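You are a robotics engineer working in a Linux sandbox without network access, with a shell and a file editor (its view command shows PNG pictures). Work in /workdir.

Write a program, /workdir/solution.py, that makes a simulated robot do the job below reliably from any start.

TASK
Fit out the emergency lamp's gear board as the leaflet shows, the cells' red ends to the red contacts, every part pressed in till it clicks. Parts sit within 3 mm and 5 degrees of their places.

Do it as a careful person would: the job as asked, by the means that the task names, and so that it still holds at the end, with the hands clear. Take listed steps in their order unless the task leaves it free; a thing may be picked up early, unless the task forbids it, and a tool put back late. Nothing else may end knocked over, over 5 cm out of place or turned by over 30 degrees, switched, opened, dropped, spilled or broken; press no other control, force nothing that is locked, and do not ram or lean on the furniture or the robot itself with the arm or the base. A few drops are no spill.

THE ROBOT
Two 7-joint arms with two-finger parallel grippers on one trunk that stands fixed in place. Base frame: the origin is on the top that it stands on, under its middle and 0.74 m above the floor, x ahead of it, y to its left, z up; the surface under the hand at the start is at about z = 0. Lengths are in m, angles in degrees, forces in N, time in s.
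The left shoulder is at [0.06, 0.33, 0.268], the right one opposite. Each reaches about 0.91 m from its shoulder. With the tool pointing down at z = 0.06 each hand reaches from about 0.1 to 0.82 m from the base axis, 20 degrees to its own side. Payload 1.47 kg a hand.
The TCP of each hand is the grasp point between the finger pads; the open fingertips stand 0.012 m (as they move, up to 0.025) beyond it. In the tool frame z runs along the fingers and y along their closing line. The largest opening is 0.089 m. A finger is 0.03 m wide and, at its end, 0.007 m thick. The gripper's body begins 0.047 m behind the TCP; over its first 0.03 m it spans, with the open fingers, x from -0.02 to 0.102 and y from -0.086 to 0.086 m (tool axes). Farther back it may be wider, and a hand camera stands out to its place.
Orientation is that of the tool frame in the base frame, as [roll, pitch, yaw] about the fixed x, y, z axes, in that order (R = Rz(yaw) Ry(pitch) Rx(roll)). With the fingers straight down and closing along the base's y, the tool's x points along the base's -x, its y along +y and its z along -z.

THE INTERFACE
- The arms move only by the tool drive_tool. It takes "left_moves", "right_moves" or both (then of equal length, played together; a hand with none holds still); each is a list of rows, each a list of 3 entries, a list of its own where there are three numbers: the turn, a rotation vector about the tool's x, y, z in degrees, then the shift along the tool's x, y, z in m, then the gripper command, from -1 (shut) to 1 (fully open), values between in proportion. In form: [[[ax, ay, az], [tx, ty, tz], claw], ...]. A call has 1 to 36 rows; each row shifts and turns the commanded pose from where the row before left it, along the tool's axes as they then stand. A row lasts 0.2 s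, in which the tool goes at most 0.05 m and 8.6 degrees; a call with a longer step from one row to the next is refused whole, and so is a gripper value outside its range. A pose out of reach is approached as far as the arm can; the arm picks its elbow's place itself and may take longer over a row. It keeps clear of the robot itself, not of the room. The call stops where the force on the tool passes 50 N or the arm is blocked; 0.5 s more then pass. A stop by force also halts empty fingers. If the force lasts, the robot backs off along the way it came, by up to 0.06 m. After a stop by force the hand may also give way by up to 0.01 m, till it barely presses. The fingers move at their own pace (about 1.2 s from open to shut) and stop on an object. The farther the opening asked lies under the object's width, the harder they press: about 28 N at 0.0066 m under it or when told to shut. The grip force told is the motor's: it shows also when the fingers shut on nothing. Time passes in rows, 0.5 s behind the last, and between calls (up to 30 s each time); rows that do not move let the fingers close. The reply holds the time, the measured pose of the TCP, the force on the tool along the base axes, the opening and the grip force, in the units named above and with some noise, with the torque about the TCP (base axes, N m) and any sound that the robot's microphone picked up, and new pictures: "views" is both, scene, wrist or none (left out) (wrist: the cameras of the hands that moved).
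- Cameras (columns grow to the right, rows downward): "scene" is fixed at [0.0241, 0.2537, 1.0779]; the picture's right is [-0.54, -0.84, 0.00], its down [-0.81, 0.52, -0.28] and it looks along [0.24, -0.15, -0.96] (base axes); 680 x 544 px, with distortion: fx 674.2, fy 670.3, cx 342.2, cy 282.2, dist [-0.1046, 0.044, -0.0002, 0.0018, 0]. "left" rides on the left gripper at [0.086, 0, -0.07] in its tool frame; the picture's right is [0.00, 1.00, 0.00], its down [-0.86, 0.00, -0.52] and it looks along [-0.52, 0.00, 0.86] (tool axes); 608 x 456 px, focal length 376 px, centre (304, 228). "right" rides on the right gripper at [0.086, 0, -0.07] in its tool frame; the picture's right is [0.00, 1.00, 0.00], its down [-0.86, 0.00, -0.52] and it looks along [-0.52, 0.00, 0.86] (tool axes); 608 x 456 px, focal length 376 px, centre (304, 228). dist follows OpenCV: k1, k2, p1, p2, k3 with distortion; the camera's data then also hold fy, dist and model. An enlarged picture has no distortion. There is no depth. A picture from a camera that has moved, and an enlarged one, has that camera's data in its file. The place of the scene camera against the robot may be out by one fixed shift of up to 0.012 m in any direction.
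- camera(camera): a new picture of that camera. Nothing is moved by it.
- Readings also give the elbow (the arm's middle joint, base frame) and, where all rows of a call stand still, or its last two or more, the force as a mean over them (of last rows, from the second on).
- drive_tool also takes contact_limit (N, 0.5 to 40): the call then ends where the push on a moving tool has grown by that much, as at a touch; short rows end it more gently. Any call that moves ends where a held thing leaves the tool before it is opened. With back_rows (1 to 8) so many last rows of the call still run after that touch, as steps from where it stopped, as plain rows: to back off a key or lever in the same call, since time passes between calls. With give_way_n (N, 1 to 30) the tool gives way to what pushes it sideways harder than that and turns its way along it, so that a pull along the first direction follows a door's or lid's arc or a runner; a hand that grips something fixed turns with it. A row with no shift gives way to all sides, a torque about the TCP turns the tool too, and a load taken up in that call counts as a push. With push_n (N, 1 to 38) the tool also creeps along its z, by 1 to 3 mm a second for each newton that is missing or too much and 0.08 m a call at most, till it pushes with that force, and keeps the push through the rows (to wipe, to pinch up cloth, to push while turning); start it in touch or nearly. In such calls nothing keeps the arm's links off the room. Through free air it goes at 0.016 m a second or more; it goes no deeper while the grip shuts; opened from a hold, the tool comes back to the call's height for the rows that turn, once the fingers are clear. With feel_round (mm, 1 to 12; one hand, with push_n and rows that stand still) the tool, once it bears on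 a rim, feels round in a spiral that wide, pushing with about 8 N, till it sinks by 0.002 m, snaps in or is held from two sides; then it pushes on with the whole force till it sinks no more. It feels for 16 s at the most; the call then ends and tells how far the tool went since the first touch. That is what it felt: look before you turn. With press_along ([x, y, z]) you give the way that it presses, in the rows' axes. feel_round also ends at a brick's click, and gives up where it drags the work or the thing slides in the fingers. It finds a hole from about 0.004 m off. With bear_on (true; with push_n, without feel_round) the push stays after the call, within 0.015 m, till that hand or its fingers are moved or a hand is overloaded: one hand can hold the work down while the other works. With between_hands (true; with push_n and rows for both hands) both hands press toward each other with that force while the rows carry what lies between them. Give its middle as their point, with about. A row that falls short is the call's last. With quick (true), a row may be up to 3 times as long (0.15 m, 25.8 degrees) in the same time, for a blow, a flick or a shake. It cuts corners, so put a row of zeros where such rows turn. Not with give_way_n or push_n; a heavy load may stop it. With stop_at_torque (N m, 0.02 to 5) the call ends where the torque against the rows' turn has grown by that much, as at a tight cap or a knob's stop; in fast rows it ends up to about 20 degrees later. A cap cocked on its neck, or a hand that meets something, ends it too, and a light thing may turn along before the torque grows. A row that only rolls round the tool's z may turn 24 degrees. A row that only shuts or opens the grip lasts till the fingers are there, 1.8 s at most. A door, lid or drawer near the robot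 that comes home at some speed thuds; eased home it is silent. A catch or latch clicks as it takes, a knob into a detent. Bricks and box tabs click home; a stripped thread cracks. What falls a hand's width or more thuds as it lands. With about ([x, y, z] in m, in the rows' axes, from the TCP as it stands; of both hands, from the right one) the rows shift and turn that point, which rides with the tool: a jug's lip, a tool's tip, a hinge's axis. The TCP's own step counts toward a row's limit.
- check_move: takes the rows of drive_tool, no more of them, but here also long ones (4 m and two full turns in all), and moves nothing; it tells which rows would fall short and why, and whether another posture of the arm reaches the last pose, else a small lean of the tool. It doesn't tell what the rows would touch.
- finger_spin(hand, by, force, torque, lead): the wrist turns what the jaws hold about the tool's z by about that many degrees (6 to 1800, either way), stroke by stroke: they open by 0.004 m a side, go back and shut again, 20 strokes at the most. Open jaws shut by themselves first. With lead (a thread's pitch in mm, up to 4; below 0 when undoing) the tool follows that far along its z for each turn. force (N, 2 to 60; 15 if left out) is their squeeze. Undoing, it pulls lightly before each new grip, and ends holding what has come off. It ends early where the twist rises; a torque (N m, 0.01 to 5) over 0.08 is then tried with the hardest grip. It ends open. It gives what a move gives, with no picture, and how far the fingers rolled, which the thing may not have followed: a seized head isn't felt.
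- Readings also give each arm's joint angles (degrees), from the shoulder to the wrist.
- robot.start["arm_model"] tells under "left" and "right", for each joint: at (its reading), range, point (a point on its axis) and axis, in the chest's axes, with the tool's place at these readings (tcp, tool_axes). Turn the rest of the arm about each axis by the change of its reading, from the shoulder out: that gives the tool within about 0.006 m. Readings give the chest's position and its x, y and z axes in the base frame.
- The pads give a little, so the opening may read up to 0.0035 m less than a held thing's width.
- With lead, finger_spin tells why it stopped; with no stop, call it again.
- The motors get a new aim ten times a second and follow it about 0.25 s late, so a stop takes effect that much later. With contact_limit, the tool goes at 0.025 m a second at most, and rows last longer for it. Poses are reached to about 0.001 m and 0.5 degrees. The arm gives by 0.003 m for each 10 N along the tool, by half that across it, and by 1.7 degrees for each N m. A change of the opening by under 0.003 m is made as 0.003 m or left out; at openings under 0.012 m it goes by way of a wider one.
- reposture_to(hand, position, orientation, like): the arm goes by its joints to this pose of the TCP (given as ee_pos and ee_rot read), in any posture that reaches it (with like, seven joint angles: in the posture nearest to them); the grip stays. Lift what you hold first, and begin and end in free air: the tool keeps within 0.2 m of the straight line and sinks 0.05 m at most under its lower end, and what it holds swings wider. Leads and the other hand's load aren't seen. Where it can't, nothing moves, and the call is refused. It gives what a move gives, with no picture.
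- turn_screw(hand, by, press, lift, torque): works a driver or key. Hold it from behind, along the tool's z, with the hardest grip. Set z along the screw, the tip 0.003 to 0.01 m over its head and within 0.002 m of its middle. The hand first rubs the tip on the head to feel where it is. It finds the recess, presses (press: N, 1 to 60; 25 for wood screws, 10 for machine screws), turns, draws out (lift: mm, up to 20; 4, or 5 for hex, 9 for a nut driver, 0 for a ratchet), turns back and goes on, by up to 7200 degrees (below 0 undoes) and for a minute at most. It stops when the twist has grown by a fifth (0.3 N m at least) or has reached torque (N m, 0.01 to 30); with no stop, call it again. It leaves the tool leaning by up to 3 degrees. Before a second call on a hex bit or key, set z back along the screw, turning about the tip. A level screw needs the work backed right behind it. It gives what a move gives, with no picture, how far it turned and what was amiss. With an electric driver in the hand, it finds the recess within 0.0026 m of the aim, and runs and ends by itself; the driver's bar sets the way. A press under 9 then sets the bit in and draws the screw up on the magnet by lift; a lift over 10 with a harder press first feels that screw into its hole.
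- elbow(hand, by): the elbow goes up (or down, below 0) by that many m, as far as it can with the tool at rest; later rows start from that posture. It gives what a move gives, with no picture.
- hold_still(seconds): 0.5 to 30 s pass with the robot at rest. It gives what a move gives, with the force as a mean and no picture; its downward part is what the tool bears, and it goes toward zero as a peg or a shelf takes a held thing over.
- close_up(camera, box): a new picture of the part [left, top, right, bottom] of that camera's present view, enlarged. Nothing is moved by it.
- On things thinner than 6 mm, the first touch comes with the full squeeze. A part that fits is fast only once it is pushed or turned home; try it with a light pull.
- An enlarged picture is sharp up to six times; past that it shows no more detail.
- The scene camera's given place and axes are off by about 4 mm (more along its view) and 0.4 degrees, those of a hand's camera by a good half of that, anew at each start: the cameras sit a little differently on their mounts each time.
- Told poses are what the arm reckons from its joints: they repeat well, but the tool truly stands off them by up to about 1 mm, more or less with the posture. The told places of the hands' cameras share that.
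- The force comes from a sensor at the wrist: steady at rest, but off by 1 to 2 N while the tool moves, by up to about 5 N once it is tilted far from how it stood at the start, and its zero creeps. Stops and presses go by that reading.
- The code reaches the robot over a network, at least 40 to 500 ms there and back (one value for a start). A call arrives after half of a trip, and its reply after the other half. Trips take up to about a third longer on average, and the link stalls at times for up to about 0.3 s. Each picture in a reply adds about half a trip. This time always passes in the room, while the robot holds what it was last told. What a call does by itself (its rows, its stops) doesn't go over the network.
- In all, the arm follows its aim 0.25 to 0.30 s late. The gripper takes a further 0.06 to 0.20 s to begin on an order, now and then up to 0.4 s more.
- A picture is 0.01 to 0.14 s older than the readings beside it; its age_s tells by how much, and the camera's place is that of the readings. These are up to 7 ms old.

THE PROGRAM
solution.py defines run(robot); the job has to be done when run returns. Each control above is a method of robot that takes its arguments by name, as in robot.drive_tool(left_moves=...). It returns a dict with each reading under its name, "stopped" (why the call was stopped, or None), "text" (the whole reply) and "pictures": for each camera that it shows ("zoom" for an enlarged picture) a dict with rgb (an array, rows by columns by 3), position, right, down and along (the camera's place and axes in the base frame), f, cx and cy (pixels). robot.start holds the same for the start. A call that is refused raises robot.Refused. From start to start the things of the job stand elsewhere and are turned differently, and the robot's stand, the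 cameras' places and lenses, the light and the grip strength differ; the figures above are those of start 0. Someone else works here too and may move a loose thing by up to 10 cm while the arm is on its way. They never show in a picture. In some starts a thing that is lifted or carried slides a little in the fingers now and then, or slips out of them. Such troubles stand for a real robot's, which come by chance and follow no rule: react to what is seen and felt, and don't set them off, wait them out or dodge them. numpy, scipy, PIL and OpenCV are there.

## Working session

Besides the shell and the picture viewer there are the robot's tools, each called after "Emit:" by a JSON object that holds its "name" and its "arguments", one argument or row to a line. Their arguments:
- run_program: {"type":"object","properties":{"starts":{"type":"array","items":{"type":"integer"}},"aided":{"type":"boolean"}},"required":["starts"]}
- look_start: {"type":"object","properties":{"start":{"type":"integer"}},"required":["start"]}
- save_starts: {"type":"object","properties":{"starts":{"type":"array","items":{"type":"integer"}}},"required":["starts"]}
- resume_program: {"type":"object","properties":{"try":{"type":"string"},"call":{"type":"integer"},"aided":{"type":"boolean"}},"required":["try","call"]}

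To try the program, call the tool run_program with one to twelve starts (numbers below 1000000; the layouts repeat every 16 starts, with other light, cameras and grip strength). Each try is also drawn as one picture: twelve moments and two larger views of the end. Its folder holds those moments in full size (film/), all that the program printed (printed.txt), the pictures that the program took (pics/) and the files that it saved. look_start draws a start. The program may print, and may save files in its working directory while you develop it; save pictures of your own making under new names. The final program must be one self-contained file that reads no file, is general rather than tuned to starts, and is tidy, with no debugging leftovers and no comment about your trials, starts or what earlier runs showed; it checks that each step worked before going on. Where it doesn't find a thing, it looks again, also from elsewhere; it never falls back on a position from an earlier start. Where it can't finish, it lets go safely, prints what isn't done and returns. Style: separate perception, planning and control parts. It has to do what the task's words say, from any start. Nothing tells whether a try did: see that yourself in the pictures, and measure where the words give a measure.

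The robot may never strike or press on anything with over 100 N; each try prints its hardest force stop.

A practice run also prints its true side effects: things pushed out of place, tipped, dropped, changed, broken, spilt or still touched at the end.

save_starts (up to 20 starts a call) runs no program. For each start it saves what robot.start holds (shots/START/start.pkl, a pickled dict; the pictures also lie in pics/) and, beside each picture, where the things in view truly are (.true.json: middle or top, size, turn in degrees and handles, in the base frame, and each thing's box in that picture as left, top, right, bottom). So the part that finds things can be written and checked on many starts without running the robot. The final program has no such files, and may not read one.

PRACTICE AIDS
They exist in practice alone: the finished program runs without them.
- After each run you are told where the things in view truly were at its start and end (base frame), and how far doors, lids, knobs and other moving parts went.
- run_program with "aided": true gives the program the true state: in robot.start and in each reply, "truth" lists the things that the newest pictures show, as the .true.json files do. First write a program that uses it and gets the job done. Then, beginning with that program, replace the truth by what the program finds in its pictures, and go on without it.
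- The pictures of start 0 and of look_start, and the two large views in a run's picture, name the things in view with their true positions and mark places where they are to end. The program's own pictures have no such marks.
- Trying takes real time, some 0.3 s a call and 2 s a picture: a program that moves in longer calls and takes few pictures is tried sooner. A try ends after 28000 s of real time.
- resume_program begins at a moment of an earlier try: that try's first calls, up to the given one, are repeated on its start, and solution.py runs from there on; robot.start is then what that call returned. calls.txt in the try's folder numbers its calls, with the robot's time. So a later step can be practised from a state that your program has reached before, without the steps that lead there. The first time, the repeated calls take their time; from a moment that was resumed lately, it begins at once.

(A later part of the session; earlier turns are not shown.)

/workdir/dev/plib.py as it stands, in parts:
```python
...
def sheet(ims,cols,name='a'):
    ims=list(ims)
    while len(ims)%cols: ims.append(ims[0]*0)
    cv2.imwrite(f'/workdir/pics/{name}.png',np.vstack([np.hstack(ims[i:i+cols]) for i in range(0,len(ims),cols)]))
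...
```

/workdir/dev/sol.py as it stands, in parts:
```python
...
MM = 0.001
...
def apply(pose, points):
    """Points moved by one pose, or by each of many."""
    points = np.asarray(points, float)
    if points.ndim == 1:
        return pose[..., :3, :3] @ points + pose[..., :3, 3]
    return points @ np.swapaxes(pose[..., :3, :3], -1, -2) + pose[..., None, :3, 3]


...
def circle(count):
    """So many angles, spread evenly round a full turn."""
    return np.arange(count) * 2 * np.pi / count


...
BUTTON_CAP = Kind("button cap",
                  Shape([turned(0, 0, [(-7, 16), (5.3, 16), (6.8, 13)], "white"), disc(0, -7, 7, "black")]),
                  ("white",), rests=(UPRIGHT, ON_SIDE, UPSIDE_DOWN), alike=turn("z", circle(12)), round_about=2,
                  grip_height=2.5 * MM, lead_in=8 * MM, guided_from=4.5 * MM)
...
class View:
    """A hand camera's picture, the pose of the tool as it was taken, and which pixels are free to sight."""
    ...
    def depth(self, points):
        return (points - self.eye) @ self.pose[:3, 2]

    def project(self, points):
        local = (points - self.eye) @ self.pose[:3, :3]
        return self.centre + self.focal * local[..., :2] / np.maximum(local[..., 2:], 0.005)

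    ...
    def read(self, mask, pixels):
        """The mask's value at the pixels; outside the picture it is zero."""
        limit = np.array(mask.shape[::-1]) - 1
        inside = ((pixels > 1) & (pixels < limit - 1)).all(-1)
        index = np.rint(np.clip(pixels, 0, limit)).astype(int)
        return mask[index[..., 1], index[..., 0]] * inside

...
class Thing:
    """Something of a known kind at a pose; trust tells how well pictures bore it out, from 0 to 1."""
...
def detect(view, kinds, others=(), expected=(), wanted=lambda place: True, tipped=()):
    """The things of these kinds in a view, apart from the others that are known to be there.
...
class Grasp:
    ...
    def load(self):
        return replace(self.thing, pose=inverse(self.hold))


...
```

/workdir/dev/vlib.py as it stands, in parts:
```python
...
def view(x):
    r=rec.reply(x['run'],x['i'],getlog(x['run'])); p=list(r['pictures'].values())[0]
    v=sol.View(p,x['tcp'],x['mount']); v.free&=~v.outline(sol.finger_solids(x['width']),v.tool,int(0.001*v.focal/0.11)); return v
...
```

View /workdir/pics/b.png

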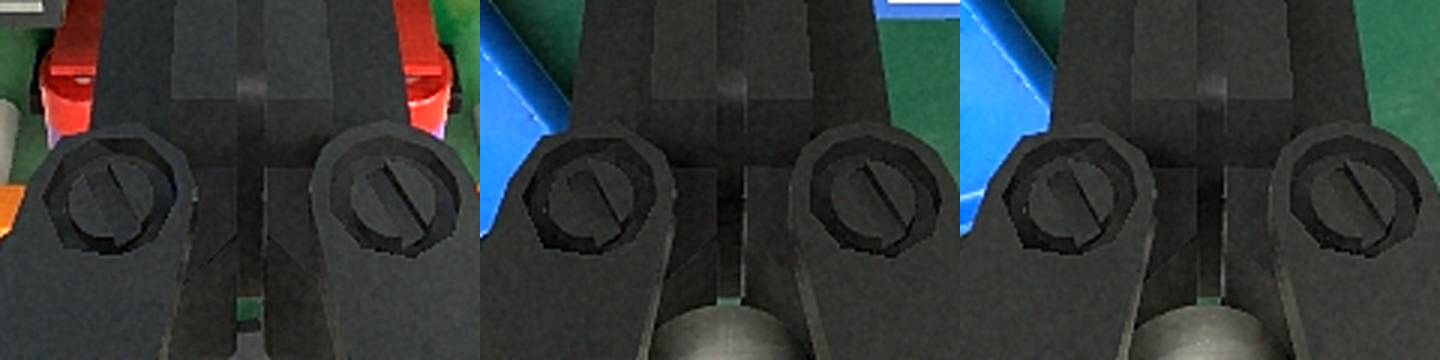

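View /workdir/pics/a.png

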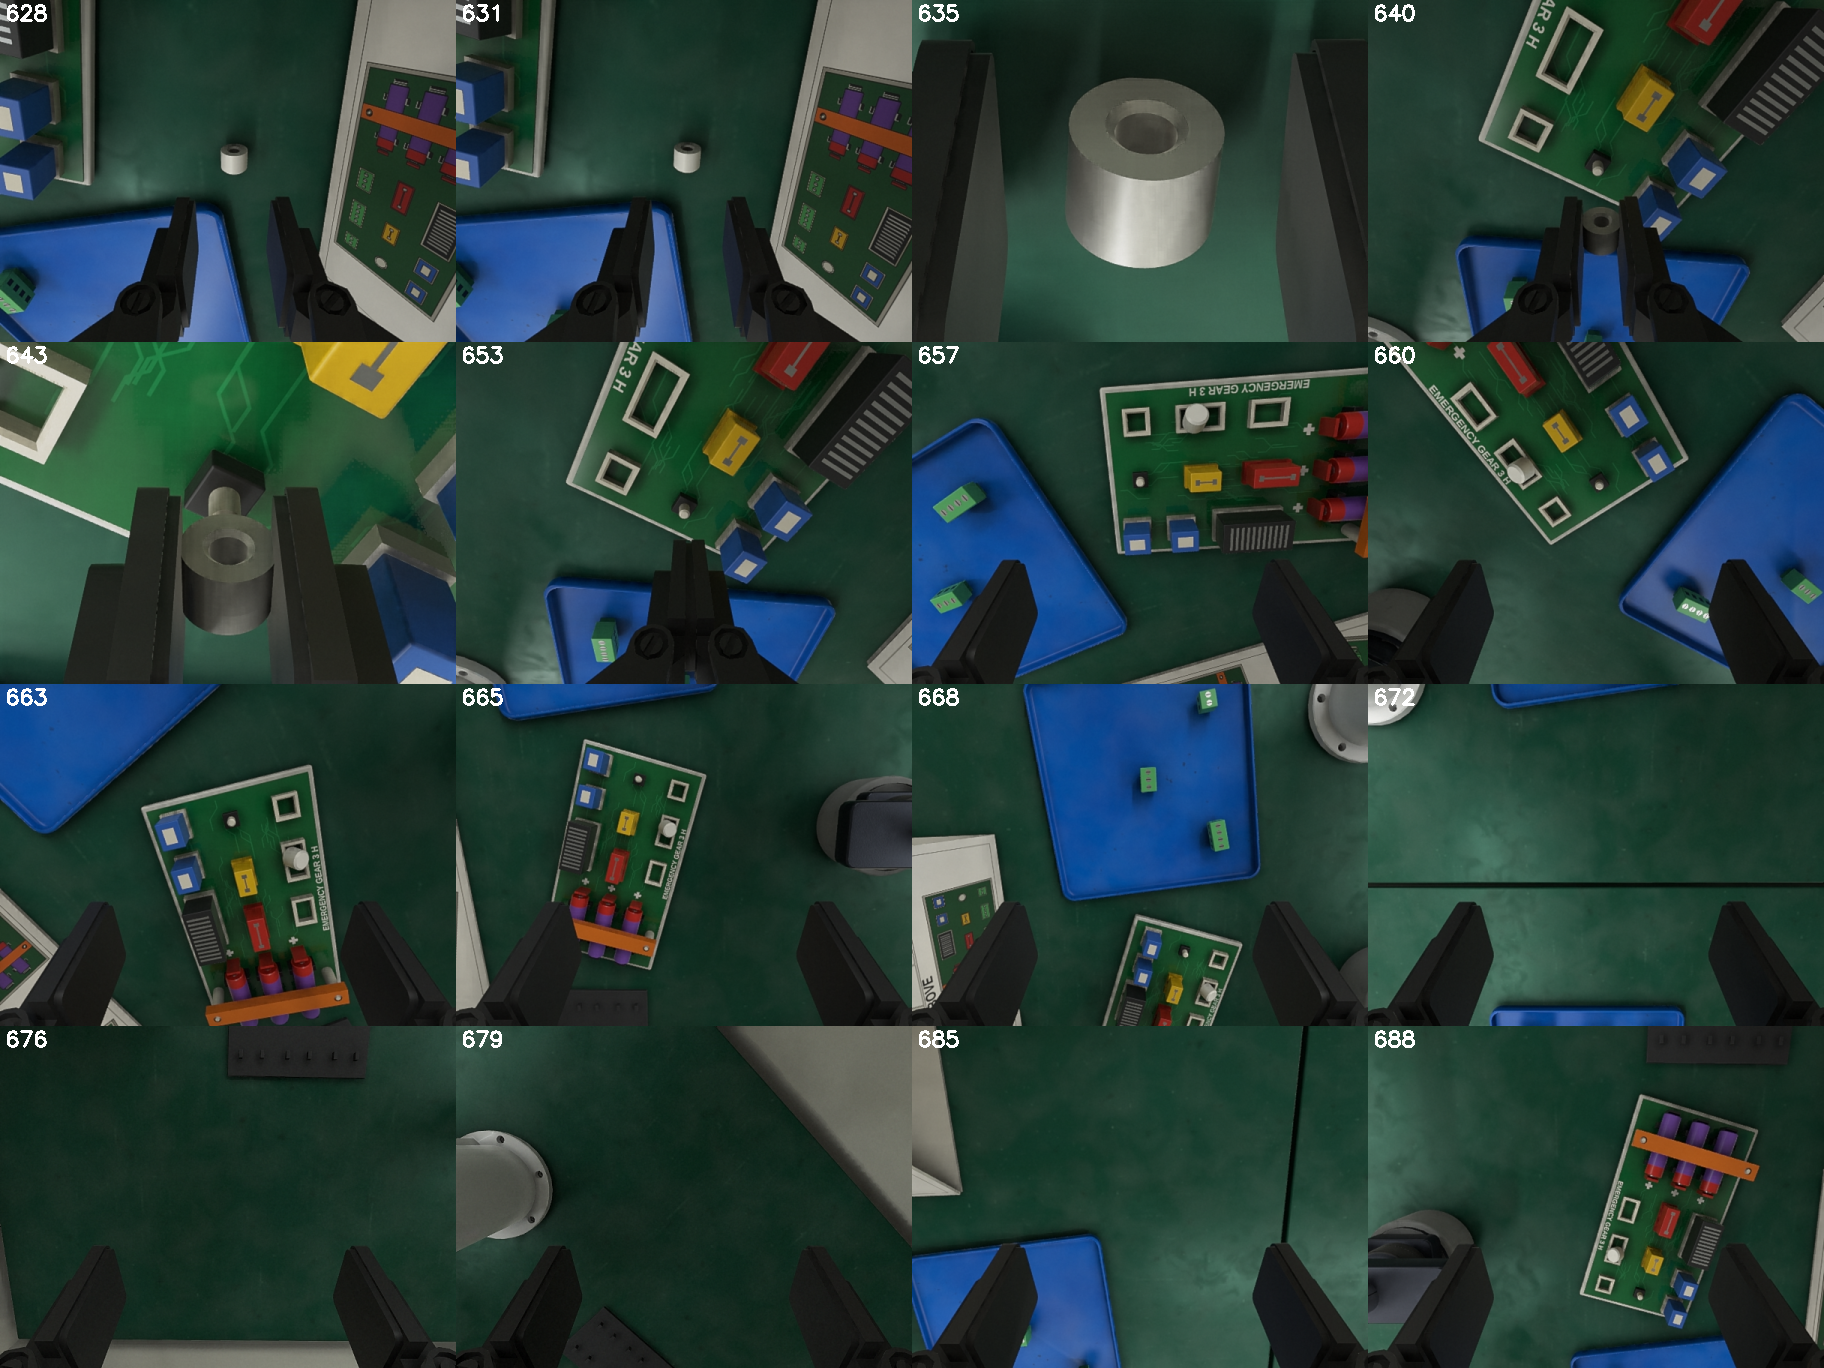

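```bash
cd /workdir && cp solution.py dev/final_044.py && cat > solution.py <<'EOF'
def run(robot):
    print(robot.start["text"][:900])
    print(robot.camera(camera="left")["text"][:100])
    print(robot.hold_still(seconds=0.5)["text"][:500])
EOF
```

```text
(no output)
```

Emit:
{"name": "resume_program", "arguments": {
  "try": "044_start104",
  "call": 403,
  "aided": true
}}

```text
start 104: the program ran to its end; ended at 739 s after 2 calls; force stops 0; side effects: gear board is still touched; gear button is still touched; picture: runs/045_start104/film.png
truly, at the start (base frame, m): gear board middle [0.277, 0.041, 0.022], turned -106.0 degrees; charger module middle [0.367, -0.281, 0.019], turned -83.0 degrees; plug-in relay middle [0.353, -0.167, 0.019], turned -82.0 degrees; plug-in relay middle [0.301, -0.315, 0.019], turned -84.0 degrees; mains fuse middle [0.286, -0.181, 0.016], turned -80.0 degrees; battery fuse middle [0.228, -0.262, 0.016], turned -86.0 degrees; narrow terminal block middle [0.234, -0.325, 0.015], turned -79.0 degrees; medium terminal block middle [0.293, -0.249, 0.015], turned -87.0 degrees; wide terminal block middle [0.216, -0.19, 0.015], turned -78.0 degrees; battery cell middle [0.189, 0.295, 0.009], turned -132.0 degrees; battery cell middle [0.239, 0.508, 0.009], turned -26.0 degrees; battery cell middle [0.09, 0.112, 0.009], turned -99.0 degrees; cell clamp bar middle [0.474, 0.388, 0.005], turned -90.0 degrees; test button cap middle [0.422, 0.144, 0.007], turned 15.0 degrees; leaflet middle [0.556, 0.023, 0.133], turned -88.0 degrees; cell rack middle [0.327, 0.255, 0.005], turned -91.0 degrees
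truly, at the end (base frame, m): gear board middle [0.276, 0.043, 0.022], turned -106.0 degrees; charger module middle [0.314, 0.019, 0.026], turned -106.0 degrees; plug-in relay middle [0.299, -0.033, 0.026], turned -106.0 degrees; plug-in relay middle [0.289, -0.067, 0.026], turned -106.0 degrees; mains fuse middle [0.276, 0.043, 0.023], turned -107.0 degrees; battery fuse middle [0.262, -0.005, 0.023], turned -107.0 degrees; narrow terminal block middle [0.234, -0.325, 0.015], turned -79.0 degrees; medium terminal block middle [0.293, -0.249, 0.015], turned -87.0 degrees; wide terminal block middle [0.216, -0.19, 0.015], turned -78.0 degrees; battery cell middle [0.267, 0.123, 0.024], turned -107.0 degrees; battery cell middle [0.297, 0.115, 0.025], turned -106.0 degrees; cell clamp bar middle [0.297, 0.115, 0.038], turned -106.0 degrees; test button cap middle [0.247, -0.05, 0.074], turned 0.0 degrees; component tray middle [0.292, -0.245, 0.006], turned -83.0 degrees; leaflet middle [0.556, 0.023, 0.133], turned -88.0 degrees; cell rack middle [0.327, 0.255, 0.005], turned -91.0 degrees
time_s: 736.8
left_ee_pos: [0.2489, -0.0502, 0.0446]
left_ee_rot: [180.0, 0.2, 163.6]
left_contact_force: [-0.1, -0.2, -0.2]
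left_torque: [0.04, -0.02, 0.0]
left_gripper_width: 0.0061
left_gripper_force: 28.1
left_joint angles: [61.2, 10.8, 2.3, 138.5, -1.2, 30.7, -131.8]
left_elbow: [0.1091, 0.2361, 0.5459]
right_ee_pos: [0.28, -0.3699, 0.5279]
right_ee_rot: [-180.0, -0.2, 0.0]
right_contact_force: [-0.1, -1.0, 0.2]
right_torque: [0.15, -0.01, 0.0]
right_gripper_width: 0.0
right_gripper_force: 22.5
right_joint angles: [-9.0, -33.2, -0.6, 94.5, -0.4, 118.5, -9.7]
right_elbow: [-0.055, -0.3122, 0.5419]
left joints allow a turn about the tool's z of: [50.0, -350.0]
chest position: [-0.0001, 0.0001, 0.2678]
chest axes: [[1.0, 0.0, 0.0], [0.0, 1.0, 0.0], [0.0, 0.0, 1.0]]
stopped in row 6 (left hand): the force on the tool changed by as much as was asked; the commanded pose now lies on the ro
taken
time_s: 739.0
left_ee_pos: [0.2489, -0.0502, 0.0446]
left_ee_rot: [180.0, 0.2, 163.6]
left_contact_force: [0.0, 0.2, -0.4]
left_mean force: [-0.06, 0.1, -0.37]
left_torque: [0.02, -0.01, 0.01]
left_gripper_width: 0.0061
left_gripper_force: 27.3
left_joint angles: [61.2, 10.8, 2.3, 138.5, -1.2, 30.7, -131.8]
left_elbow: [0.1091, 0.2361, 0.5459]
right_ee_pos: [0.28, -0.3699, 0.5279]
right_ee_rot: [-180.0, -0.2, 0.0]
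right_contact_force: [0.0, -0.8, 0.4]
right_mean force: [0.06, -0.93, 0.11]
right_
```

```bash
cd /workdir && cp dev/final_044.py solution.py && python - <<'EOF'
import glob,re
rows=[]
for f in sorted(glob.glob('runs/03[3-8]_start*/notes.txt')):
    L=open(f).read().split('\n')
    try: i=[k for k,l in enumerate(L) if l.startswith('10. The button cap')][0]
    except IndexError: continue
    seg=L[max(i-9,0):i]
    t=[l for l in seg if ' touch ' in l]; top=[l for l in seg if ' top ' in l]; p=[l for l in seg if ' press ' in l]
    if t and top and p: print(f[5:16], re.sub(' +',' ',t[-1].split('touch')[1]), top[-1].split()[-1], re.sub(' +',' ',p[-1].split('press')[1]), 'wiggled' if any('wiggled' in l for l in seg) else '')
EOF
cat dev/flib.py; cat dev/t28.py
```

```text
037_start48  [ 0. -0. -1.6 0.1 0.1 -0. ] [-0.4 -1. 0.9] 1.2  1.3 [-1.1 0.7 8.9] 1 
037_start49  [-0.3 -0. -1.5 0.1 0.2 -0. ] [-1.1 0.7 1.5] 0.6  1.3 [-1.9 2.4 14.4] 0 
037_start51  [ 1. 0.3 -2.3 0.1 -0.3 0. ] [ 0. -0.3 1. ] 0.8  1.2 [-2.1 -1.8 10.4] 1 
037_start53  [ 0.3 -0.2 -2.7 -0. 0.3 -0. ] [-1.2 -0.1 -0.2] 1.5  1.1 [-0.3 0.6 10. ] 1 
037_start54  [ 0.6 -0.3 -2.1 0.1 -0.1 0. ] [-0.4 0.6 1.7] 1.3  0.3 [-0.4 2.4 16.5] 0 
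037_start55  [ 0.9 0. -1.6 -0. 0. -0. ] [0.2 0.4 0.5] 1.3  1.3 [-0.3 -0.2 7.5] 1 
037_start56  [ 0. 0.3 -1.4 0. 0.1 -0. ] [-0.7 0.3 1. ] 0.8  1.2 [-0.7 -1.7 10. ] 1 
037_start57  [ 0. 0.3 -1.6 0. -0.2 -0. ] [-0.1 -0.4 0.7] 1.1  1.0 [-1.9 1.8 12.1] 0 
037_start58  [ 0.3 -0. -1.6 -0.3 0. 0. ] [-0.1 -0.1 0.3] 1.9  1.2 [-0.3 -0.5 12.1] 0 
037_start61  [ 0.7 -0.3 -6.5 0.1 -0.2 0. ] [-0.1 -0.2 0.2] 1.5  1.1 [-1.1 2.5 11.5] 1 wiggled
037_start62  [ 0.1 0.2 -1.7 -0.2 0.1 -0. ] [-1. 0.8 3.1] 0.7  1.6 [-1.3 1.4 8. ] 1 
037_start76  [-0.5 0.1 -1.6 0.1 0. -0.1] [-0.5 -0.8 0.7] 1.5  1.7 [-1.6 2.7 11.1] 1 
038_start63  [ 0.7 0.4 -2.2 -0.1 -0.3 -0. ] [-0.2 0.1 0.9] -1.0  1.2 [-0.8 -1.5 7.8] 1 
038_start64  [ 0.3 -0.5 -5.5 0.1 -0.1 0. ] [ 0.4 -0.9 -0.3] 1.8  1.6 [-0.6 1.1 9.3] 1 wiggled
038_start66  [ 0.2 0.2 -1.5 -0. 0.1 0.1] [-0.1 -0.3 0.1] 1.1  1.0 [-1.7 2. 13.7] 0 
038_start67  [ 0.6 0.3 -2.3 0.2 0. 0. ] [0.4 0.6 0.1] 0.9  1.2 [-1.5 -1.9 10. ] 1 
038_start69  [ 0.4 -0.2 -2.1 0.1 -0.1 0. ] [0.1 0.2 1. ] 1.0  1.1 [-0.5 0.7 15.5] 0 
038_start70  [-0.2 -0.1 -1.9 -0.2 0.1 0. ] [-1. 1.4 3. ] 0.6  1.4 [-1.2 1.6 9.8] 1 
038_start71  [-0. -0.2 -0.9 -0.1 -0. 0. ] [0. 0. 2.3] 1.4  1.5 [-1.3 0.7 11.4] 1 
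038_start72  [-0.1 -0.2 -2. -0.1 -0.2 -0. ] [-0.3 0.6 1.2] 0.6  1.1 [-1.1 2.2 15.1] 0 
038_start75  [ 0.4 0.2 -2. -0. -0.1 -0. ] [-0.4 0.9 0.9] 1.0  1.5 [-0.9 1.6 10.6] 1 
038_start84  [ 0.6 0.5 -2.5 0.1 -0.2 0. ] [ 0.1 -0.3 0.6] 1.4  1.2 [-0.8 -1.3 9.5] 1 
038_start92  [-0.3 0.1 -2. -0.1 0. 0.1] [0.9 0.2 1.3] 1.4  1.3 [-1.5 -1.4 9. ] 1 
from plib import *
import glob,rp,sol
REORDERED=[33,36]
KINDS={s.kind.name:s.kind for s in SEATS}
TRUE={v.name:k for k,v in NAMES.items()}
NORMAL=list(sol.SEATS)
def case(f):
    order=NORMAL[9:]+NORMAL[5:9]+NORMAL[4:5] if any('fall_%s.'%r in f for r in REORDERED) else NORMAL
    if order!=sol.SEATS: sol.SEATS[:]=order; board_after.cache_clear()
    d=pickle.load(open(f,'rb')); vs=[]
    for x in d['views']:
        v=View.__new__(View); v.__dict__.update(x); v.image=v.image.astype(np.float32); v.masks=colour_masks(v.image); vs.append(v)
    d['views']=vs; d['kind']=KINDS[d['kind']]; d['lost']=Thing(d['kind'],d['lost'])
    d['others']=[Thing(KINDS.get(n) or board_after(d['steps']),p,t) for n,p,t in d['others']]
    d['others']=[t for t in d['others'] if t.kind is not d['kind'] or t.stands_upright]
    T=[t for t in d['truth'] if t['name']==TRUE[d['kind'].name]]
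    board=d['others'][0]
    T=[t for t in T if not any(s.kind is d['kind'] and norm(apply(board.pose,place_of(s.pose))-t['centre'])<0.004 for s in SEATS[:d['steps']])]
    d['true']=min(T,key=lambda t:norm((t['centre']-d['lost'].place)[:2]),default=None)
    return d
import os; os.environ['OMP_NUM_THREADS']='1'; os.environ['OPENBLAS_NUM_THREADS']='1'
from flib import *
from multiprocessing import Pool
cv2.setNumThreads(1)
def one(f):
    notes=[]; sol.note=lambda *a: notes.append(' '.join(map(str,a)))
    d=case(f); t0=time.time(); r=FallenSearch(d['views'],d['lost'],d['others'],sol.SEATS[d['steps']:]).best(); T=d['true']
    e=(r.place-T['centre'])*1000 if r and T else np.zeros(3)
    bad= not r or not T or norm(e)>2.5 or d['kind'] is not CELL and abs(tilt_of(r.pose)/DEG-T['tilt'])>6 and not (d['kind'] is CLAMP_BAR and abs(180-tilt_of(r.pose)/DEG-T['tilt'])<6)
    return bad, time.time()-t0, ' '.join(map(str,[f[19:-4],d['kind'].name[:8],notes[-1][7:],'true',T and ((np.array(T['centre'])*1000).round(),T['yaw'],T['tilt']),'lost',(d['lost'].place*1000).round(),'got',r and (e.round(1),round(heading_of(r.pose)/DEG),round(tilt_of(r.pose)/DEG))])).replace('array','')
if __name__=='__main__':
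    fs=sorted(sum([glob.glob('/workdir/data/fall_'+a+'*') for a in sys.argv[1:] if a!='-v'],[]))
    R=Pool(2).map(one,fs,4)
    for b,t,s in R:
        if b or '-v' in sys.argv: print(s,'BAD'*bool(b))
    print(sum(bool(r[0]) for r in R),'bad of',len(R),'mean time',np.mean([r[1] for r in R]).round(1))
```

```bash
cd /workdir/dev && sed -i 's/    for i,e in enumerate(log\[1:\],1):/    if len(files)!=sum(len(e[2]["pictures"]) for e in log[1:] if isinstance(e[2],dict)): return []\n    for i,e in enumerate(log[1:],1):/' t34.py && time python t34.py && cat > t35.py <<'EOF'
from t34 import *
R=pickle.load(open('../data/caps.pkl','rb'))
def mk(d):
    v=View.__new__(View); v.__dict__.update(d); return v
S=[(r[2]>90,r[3],mk(r[5]),Thing(BUTTON_CAP,r[6]),r[:2]) for r in R]
F='/workdir/runs/044_start104/pics/'
for n in ('491','494','562','566','628','631'):
    v=jview(F+n+'_right.png'); ts=detect(v,[BUTTON_CAP]); ts=[t for t in ts if abs(v.project(t.place)[0]-304)<60]
    if ts: S.append((True,round(v.depth(ts[0].place),2),v,ts[0],n))
def uneven(view,pose,r=5*MM):
    x,y=np.mgrid[-r:r:11j,-r:r:11j].reshape(2,-1); k=np.hypot(x,y)<=r*1.01; x,y=x[k],y[k]
    P=apply(pose,np.c_[x,y,0*x+7*MM])
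    b=cv2.remap(view.image,view.project(P)[None].astype(np.float32),None,cv2.INTER_LINEAR)[0].mean(1)
    A=np.c_[x/r,y/r,np.ones(len(x))]; res=b-A@np.linalg.lstsq(A,b,rcond=None)[0]
    return res.std()/b.mean(), np.abs(res).mean()/b.mean()
if __name__=='__main__':
  for r in (4*MM,5*MM):
    for lo,hi in ((0,0.2),(0.2,0.28),(0.28,0.45)):
        for h in (0,1):
            u=np.array([uneven(v,t.pose,r) for hh,z,v,t,_ in S if hh==h and lo<z<=hi]).reshape(-1,2)
            if len(u): print(r,lo,hi,'hole' if h else 'plain',len(u),np.percentile(u[:,0],[0,10,50,90,99,100]).round(3),np.percentile(u[:,1],[0,10,50,90,99,100]).round(3))
EOF
python t35.py
```

```text
334 75
0.004 0 0.2 plain 185 [0.002 0.003 0.005 0.007 0.01  0.01 ] [0.002 0.002 0.004 0.006 0.007 0.008]
0.004 0 0.2 hole 38 [0.016 0.022 0.202 0.359 0.404 0.406] [0.012 0.017 0.163 0.294 0.327 0.33 ]
0.004 0.2 0.28 plain 34 [0.002 0.003 0.004 0.007 0.008 0.009] [0.002 0.002 0.003 0.005 0.007 0.007]
0.004 0.2 0.28 hole 43 [0.195 0.349 0.408 0.493 0.602 0.653] [0.151 0.292 0.346 0.429 0.539 0.592]
0.004 0.28 0.45 plain 40 [0.002 0.003 0.004 0.008 0.01  0.01 ] [0.002 0.002 0.003 0.006 0.008 0.008]
0.005 0 0.2 plain 185 [0.003 0.004 0.007 0.012 0.014 0.022] [0.002 0.003 0.005 0.008 0.009 0.014]
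0.005 0 0.2 hole 38 [0.027 0.035 0.277 0.426 0.447 0.449] [0.021 0.027 0.232 0.359 0.385 0.388]
0.005 0.2 0.28 plain 34 [0.003 0.004 0.005 0.008 0.009 0.01 ] [0.002 0.003 0.004 0.006 0.007 0.007]
0.005 0.2 0.28 hole 43 [0.245 0.391 0.434 0.486 0.531 0.558] [0.196 0.327 0.378 0.435 0.479 0.503]
0.005 0.28 0.45 plain 40 [0.003 0.004 0.006 0.009 0.012 0.012] [0.002 0.003 0.005 0.007 0.009 0.01 ]
real	0m12.473s
user	0m21.061s
sys	0m1.139s
```

```bash
cd /workdir/dev && cat > _t.py <<'EOF'
from t35 import *
def un(view,pose,r):
    P=apply(pose,np.array([[q*np.cos(a),q*np.sin(a),7*MM] for q in r for a in circle(12)]))
    b=view.read(view.image.sum(-1),view.project(P)); return b.std()/b.mean()
for r in ((1.5*MM,3*MM,4.2*MM),(1.5*MM,3*MM,4.5*MM)):
    for h in (0,1):
        u=np.array([un(v,t.pose,r) for hh,z,v,t,_ in S if hh==h]); print(h,len(u),np.percentile(u,[0,2,10,50,90,99,100]).round(3))
u=[(un(v,t.pose,r),v,t,n) for hh,z,v,t,n in S if hh]; u.sort(key=lambda x:x[0])
ims=[]
for x,v,t,n in u[:12]:
    c=v.project(t.place).round().astype(int); im=cv2.resize(v.image[c[1]-28:c[1]+28,c[0]-28:c[0]+28,::-1].clip(0,255).astype(np.uint8),None,fx=4,fy=4,interpolation=cv2.INTER_CUBIC)
    cv2.putText(im,f'{x:.3f} {n}',(3,14),0,0.45,(255,255,255),1); ims.append(im)
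sheet(ims,6)
print([ (n,round(x,3)) for x,v,t,n in u if isinstance(n,str)])
EOF
python _t.py
```

```text
0 259 [0.003 0.003 0.004 0.007 0.011 0.014 0.018]
1 81 [0.034 0.049 0.41  0.548 0.612 0.66  0.717]
0 259 [0.003 0.004 0.004 0.008 0.012 0.017 0.018]
1 81 [0.035 0.052 0.391 0.545 0.625 0.674 0.741]
[('566', np.float32(0.035)), ('562', np.float32(0.038)), ('491', np.float32(0.061)), ('494', np.float32(0.062)), ('631', np.float32(0.094)), ('628', np.float32(0.106))]
```

View /workdir/pics/a.png

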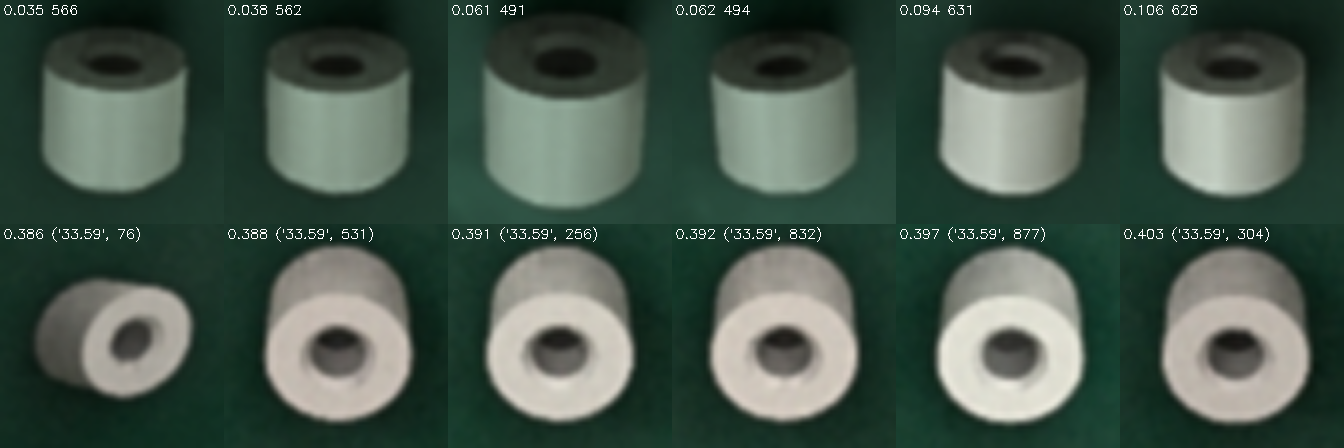

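```bash
cd /workdir; cmp solution.py dev/final_044.py && echo same; wc -l src/*; cat src/20_product.py
```

```text
same
   195 src/10_geometry.py
   193 src/20_product.py
   503 src/30_perception.py
   140 src/33_fallen.py
   215 src/35_bench.py
   149 src/40_robot.py
   472 src/45_planner.py
   199 src/50_control.py
   405 src/60_job.py
  2471 total
# =============================================================================
# The product: the parts, the board, and the leaflet's steps
# =============================================================================

COLOURS = {
    "purple": (135, 80, 180), "red": (205, 45, 40), "orange": (230, 120, 40), "yellow": (225, 180, 35),
    "blue": (40, 85, 175), "mint": (95, 190, 110), "green": (35, 100, 50),
    "white": (200, 198, 185), "grey": (160, 160, 152), "black": (40, 40, 42),
}
# How far a drop in brightness, besides a change of tint, tells that a piece of this colour ends.
DARKENING = {"white": 0.06, "grey": 0.4, "black": -0.15}
TRAY_COLOUR = "blue"

# Measures of the product, in millimetres.
PRINT, TRAY_FLOOR, BOARD_TOP, POST_TOP = 0.05, 4.0, 11.0, 33.8
CELLS_X, CELL_ROWS, POSTS_Y, BUTTON_X = -75, (31, -31, 0), (-55, 55), 97

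UPRIGHT, ON_SIDE, ON_END, UPSIDE_DOWN = np.eye(4), turn("x", np.pi / 2), turn("y", np.pi / 2), turn("x", np.pi)


class Shape:
    """A rigid thing made of convex pieces, with samples of its edges and its coloured faces."""

    def __init__(self, solids, spacing=1.5 * MM):
        self.solids = solids
        self.bodies = [solid for solid in solids if not solid.is_print]
        self.corners = np.vstack([solid.corners for solid in self.bodies])
        self.size = np.ptp(self.corners, axis=0)
        self.radius = norm(self.corners).max()

        edges = [solid.edges(spacing) for solid in solids]
        self.edges = np.vstack(edges)
        self.edge_outward = unit(unit(self.edges[:, 2:]).sum(1))
        self.edge_owner = np.repeat(np.arange(len(solids)), [len(rows) for rows in edges])
        self.edge_colours = np.array([solid.colour for solid in solids])[self.edge_owner]
        self.edge_breadths = np.array([solid.breadth for solid in solids])[self.edge_owner]
        self.edge_print_normals = np.array([solid.print_normal for solid in solids])[self.edge_owner]
        self.edge_shades = unit([COLOURS[colour] for colour in self.edge_colours])
        self.edge_darkenings = np.array([DARKENING.get(colour, 0.0) for colour in self.edge_colours])

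        # Fine print shows its colour only from close by.
        spots = [self._open_spots(solid, 2 * spacing) for solid in solids]
        owner = np.repeat(np.arange(len(solids)), [len(rows) for rows in spots])
        bold = np.array([not solid.is_print or solid.breadth > 6 * MM for solid in solids])[owner]
        self.close_spots, self.close_colours = np.vstack(spots), np.array([solid.colour for solid in solids])[owner]
        self.spots, self.spot_colours = self.close_spots[bold], self.close_colours[bold]
        self.spot_area = (2 * spacing) ** 2

    def _open_spots(self, solid, spacing):
        """Spots of a piece that no other piece covers."""
        spots = solid.spots(spacing)
        for other in self.solids:
            if other is not solid:
                spots = spots[other.distance(spots[:, 0] + 1.1 * MM * solid.is_print * spots[:, 1]) > 0.7 * MM]
        return spots

    def distance(self, points):
        return np.min([solid.distance(points) for solid in self.bodies], 0)


@dataclass(eq=False)
class Kind:
    """A sort of part. Its frame lies in its middle, with z up as it sits on the board."""
    name: str
    shape: Shape
    seeds: tuple                     # the colours by which it is first noticed
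    rests: tuple = (UPRIGHT, ON_SIDE, ON_END, UPSIDE_DOWN)  # the ways of lying in which one view can tell it
    alike: np.ndarray = field(default_factory=lambda: turn("z", circle(2)))  # turns that leave it looking the same
    round_about: int = None          # the axis of a round part
    has_top: bool = True             # or else it is the same upside down
    floor: float = 0.0               # the height of what it usually lies on
    grip_height: float = 10 * MM     # of the fingertips over its bottom
    lead_in: float = 6 * MM          # how high over its seat it may first meet the board
    guided_from: float = 2.8 * MM    # from this height down it can only go home
    let_go_at: float = 0.0           # how high over its seat the fingers have to leave it
    is_board: bool = False


def plug_in(name, size, colour, prints, seeds, foot_colour=None, **traits):
    """A body on a narrower plug foot; the prints are given with the top at height zero."""
    length, width, height = size
    body = block(0, 0, length, width, 6 - height / 2, height / 2, colour, bevel=0.55)
    foot = block(0, 0, length - 4, width - 4, -height / 2, 6.5 - height / 2, foot_colour or colour, bevel=0.5)
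    prints = [solid.moved(shift(z=height / 2 * MM)) for solid in prints]
    return Kind(name, Shape([body, foot] + prints), seeds, floor=TRAY_FLOOR * MM, **traits)


def disc(x, z, diameter, colour):
    return turned(x, 0, [(z - PRINT, diameter), (z + PRINT, diameter)], colour, facets=12)


def fuse(name, length, colour):
    ends = [block(side * (length / 2 - 5), 0, 3.1, 4.1, 0, PRINT, "grey") for side in (-1, 1)]
    return plug_in(name, (length, 14, 23), colour, ends + [block(0, 0, length - 13, 1.2, 0, PRINT, "grey")], (colour,))


def terminal_block(name, poles):
    places = (np.arange(poles) - (poles - 1) / 2) * 7.5
    screws = [disc(x, 0, 5.4, "grey") for x in places]
    holes = [block(x, side * 8, 4, 2 * PRINT, -11.4, -6.4, "black") for x in places for side in (-1, 1)]
    return plug_in(f"{name} terminal block", (7.5 * poles + 1.5, 16, 22), "mint", screws + holes, ("mint",))


CELL = Kind("cell",
            Shape([turned(0, 0, [(-32.6, 17), (-32, 18.3), (21, 18.3)], "purple").moved(ON_END),
                   turned(0, 0, [(21, 18.3), (31, 18.3), (31.7, 16.8)], "red").moved(ON_END)]),
            ("purple", "red"), rests=(UPRIGHT,), alike=UPRIGHT[None], round_about=0, has_top=False,
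            grip_height=5.5 * MM, lead_in=14 * MM, guided_from=8.5 * MM, let_go_at=5.5 * MM)
CLAMP_BAR = Kind("clamp bar",
                 Shape([block(0, 0, 128, 16, -4.5, 4.5, "orange")]
                       + [disc(x, z, 7.1, "black") for x in POSTS_Y for z in (-4.5, 4.5)], spacing=2 * MM),
                 ("orange",), rests=(UPRIGHT, ON_SIDE), has_top=False,
                 grip_height=2.5 * MM, lead_in=9.5 * MM, guided_from=5 * MM)
CHARGER = plug_in("charger module", (52, 24, 30), "black",
                  [block(x, 0, 1.8, 18.1, 0, PRINT, "grey") for x in range(-20, 21, 4)], ("grey",), rests=(UPRIGHT,))
RELAY = plug_in("relay", (20, 17, 30), "blue", [block(0, 0, 11.2, 8.2, 0, PRINT, "grey")],
                ("grey", "blue"), foot_colour="black")
MAINS_FUSE, BATTERY_FUSE = fuse("mains fuse", 32, "red"), fuse("battery fuse", 22, "yellow")
BUTTON_CAP = Kind("button cap",
                  Shape([turned(0, 0, [(-7, 16), (5.3, 16), (6.8, 13)], "white"), disc(0, -7, 7, "black")]),
                  ("white",), rests=(UPRIGHT, ON_SIDE, UPSIDE_DOWN), alike=turn("z", circle(12)), round_about=2,
                  grip_height=2.5 * MM, lead_in=8 * MM, guided_from=4.5 * MM)
NARROW_BLOCK = terminal_block("narrow", 2)
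MEDIUM_BLOCK = terminal_block("medium", 3)
WIDE_BLOCK = terminal_block("wide", 4)


@dataclass(eq=False)
class Seat:
    """A part's place in the board's frame, whose x runs from the cells toward the test button."""
    kind: Kind
    x: float
    y: float
    bottom: float = BOARD_TOP
    heading: float = 0.0
    socket: str = None

    @property
    def pose(self):
        height = self.bottom * MM + self.kind.shape.size[2] / 2
        return shift(self.x * MM, self.y * MM, height) @ turn("z", self.heading)


# The leaflet's steps in their order. A cell's red end is its +x end, and so it meets the red contact.
SEATS = [Seat(CELL, CELLS_X, y, bottom=15) for y in CELL_ROWS] + [
    Seat(CLAMP_BAR, CELLS_X, 0, bottom=POST_TOP, heading=np.pi / 2),
    Seat(CHARGER, 12, 43, socket="white"),
    Seat(RELAY, 66, 43, socket="white"),
    Seat(RELAY, 102, 43, socket="white"),
    Seat(MAINS_FUSE, 0, 0, socket="red"),
    Seat(BATTERY_FUSE, 50, 0, socket="yellow"),
    Seat(BUTTON_CAP, BUTTON_X, 0, bottom=17),
    Seat(MEDIUM_BLOCK, 2, -43, socket="white"),
    Seat(WIDE_BLOCK, 51, -43, socket="white"),
    Seat(NARROW_BLOCK, 97, -43, socket="white"),
]


def board_solids():
    """The bare board: plate, circuit board, sockets, cell contacts and clips, posts, and the button."""
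    solids = [block(0, 0, 244, 136, 1.2, 9.4, "white", bevel=1), block(0, 0, 236, 128, 9.4, BOARD_TOP, "green")]
    for seat in SEATS:
        if seat.socket:
            length, width = seat.kind.shape.size[:2] / MM + 3
            solids.append(block(seat.x, seat.y, length, width, BOARD_TOP, 17.1, seat.socket))
    for y in CELL_ROWS:
        solids += [block(CELLS_X + side * 35.4, y, 3.7, 12, BOARD_TOP, 29, colour)
                   for side, colour in ((1, "red"), (-1, "black"))]
        for x in (CELLS_X - 20, CELLS_X + 20):
            solids.append(block(x, y, 5.9, 24.6, BOARD_TOP, 15.2, "black"))
            solids += [block(x, y + side * 10.9, 5.9, 2.8, 15.2, 24.2, "black") for side in (-1, 1)]
    for y in POSTS_Y:
        solids.append(turned(CELLS_X, y, [(BOARD_TOP, 11.2), (POST_TOP, 11.2)], "white", facets=16))
        solids.append(turned(CELLS_X, y, [(POST_TOP, 6.3), (41.7, 6.3), (42.9, 3.9)], "white", facets=12))
    solids.append(block(BUTTON_X, 0, 11.8, 11.8, BOARD_TOP, 16.8, "black"))
    solids.append(turned(BUTTON_X, 0, [(16.8, 6.2), (24, 6.2), (25, 4.2)], "white", facets=12))
    return solids


@lru_cache(maxsize=2)
def board_after(steps):
    """The board with the parts of so many steps on it."""
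    parts = [solid.moved(seat.pose) for seat in SEATS[:steps] for solid in seat.kind.shape.solids]
    return Kind("gear board", Shape(board_solids() + parts, spacing=2.5 * MM), ("yellow",), rests=(UPRIGHT,),
                is_board=True)


# The leaflet leans back on its prop; its frame lies at the middle of its front edge.
LEAFLET_HALF_WIDTH, LEAFLET_SLOPE = 0.21, unit([0.13, 0, 0.265])
LEAFLET = Solid([[x, side * LEAFLET_HALF_WIDTH, z]
                 for x, z in ((0, 0), (0.193, 0), (0.193, 0.265), (0.13, 0.265)) for side in (-1, 1)])
```

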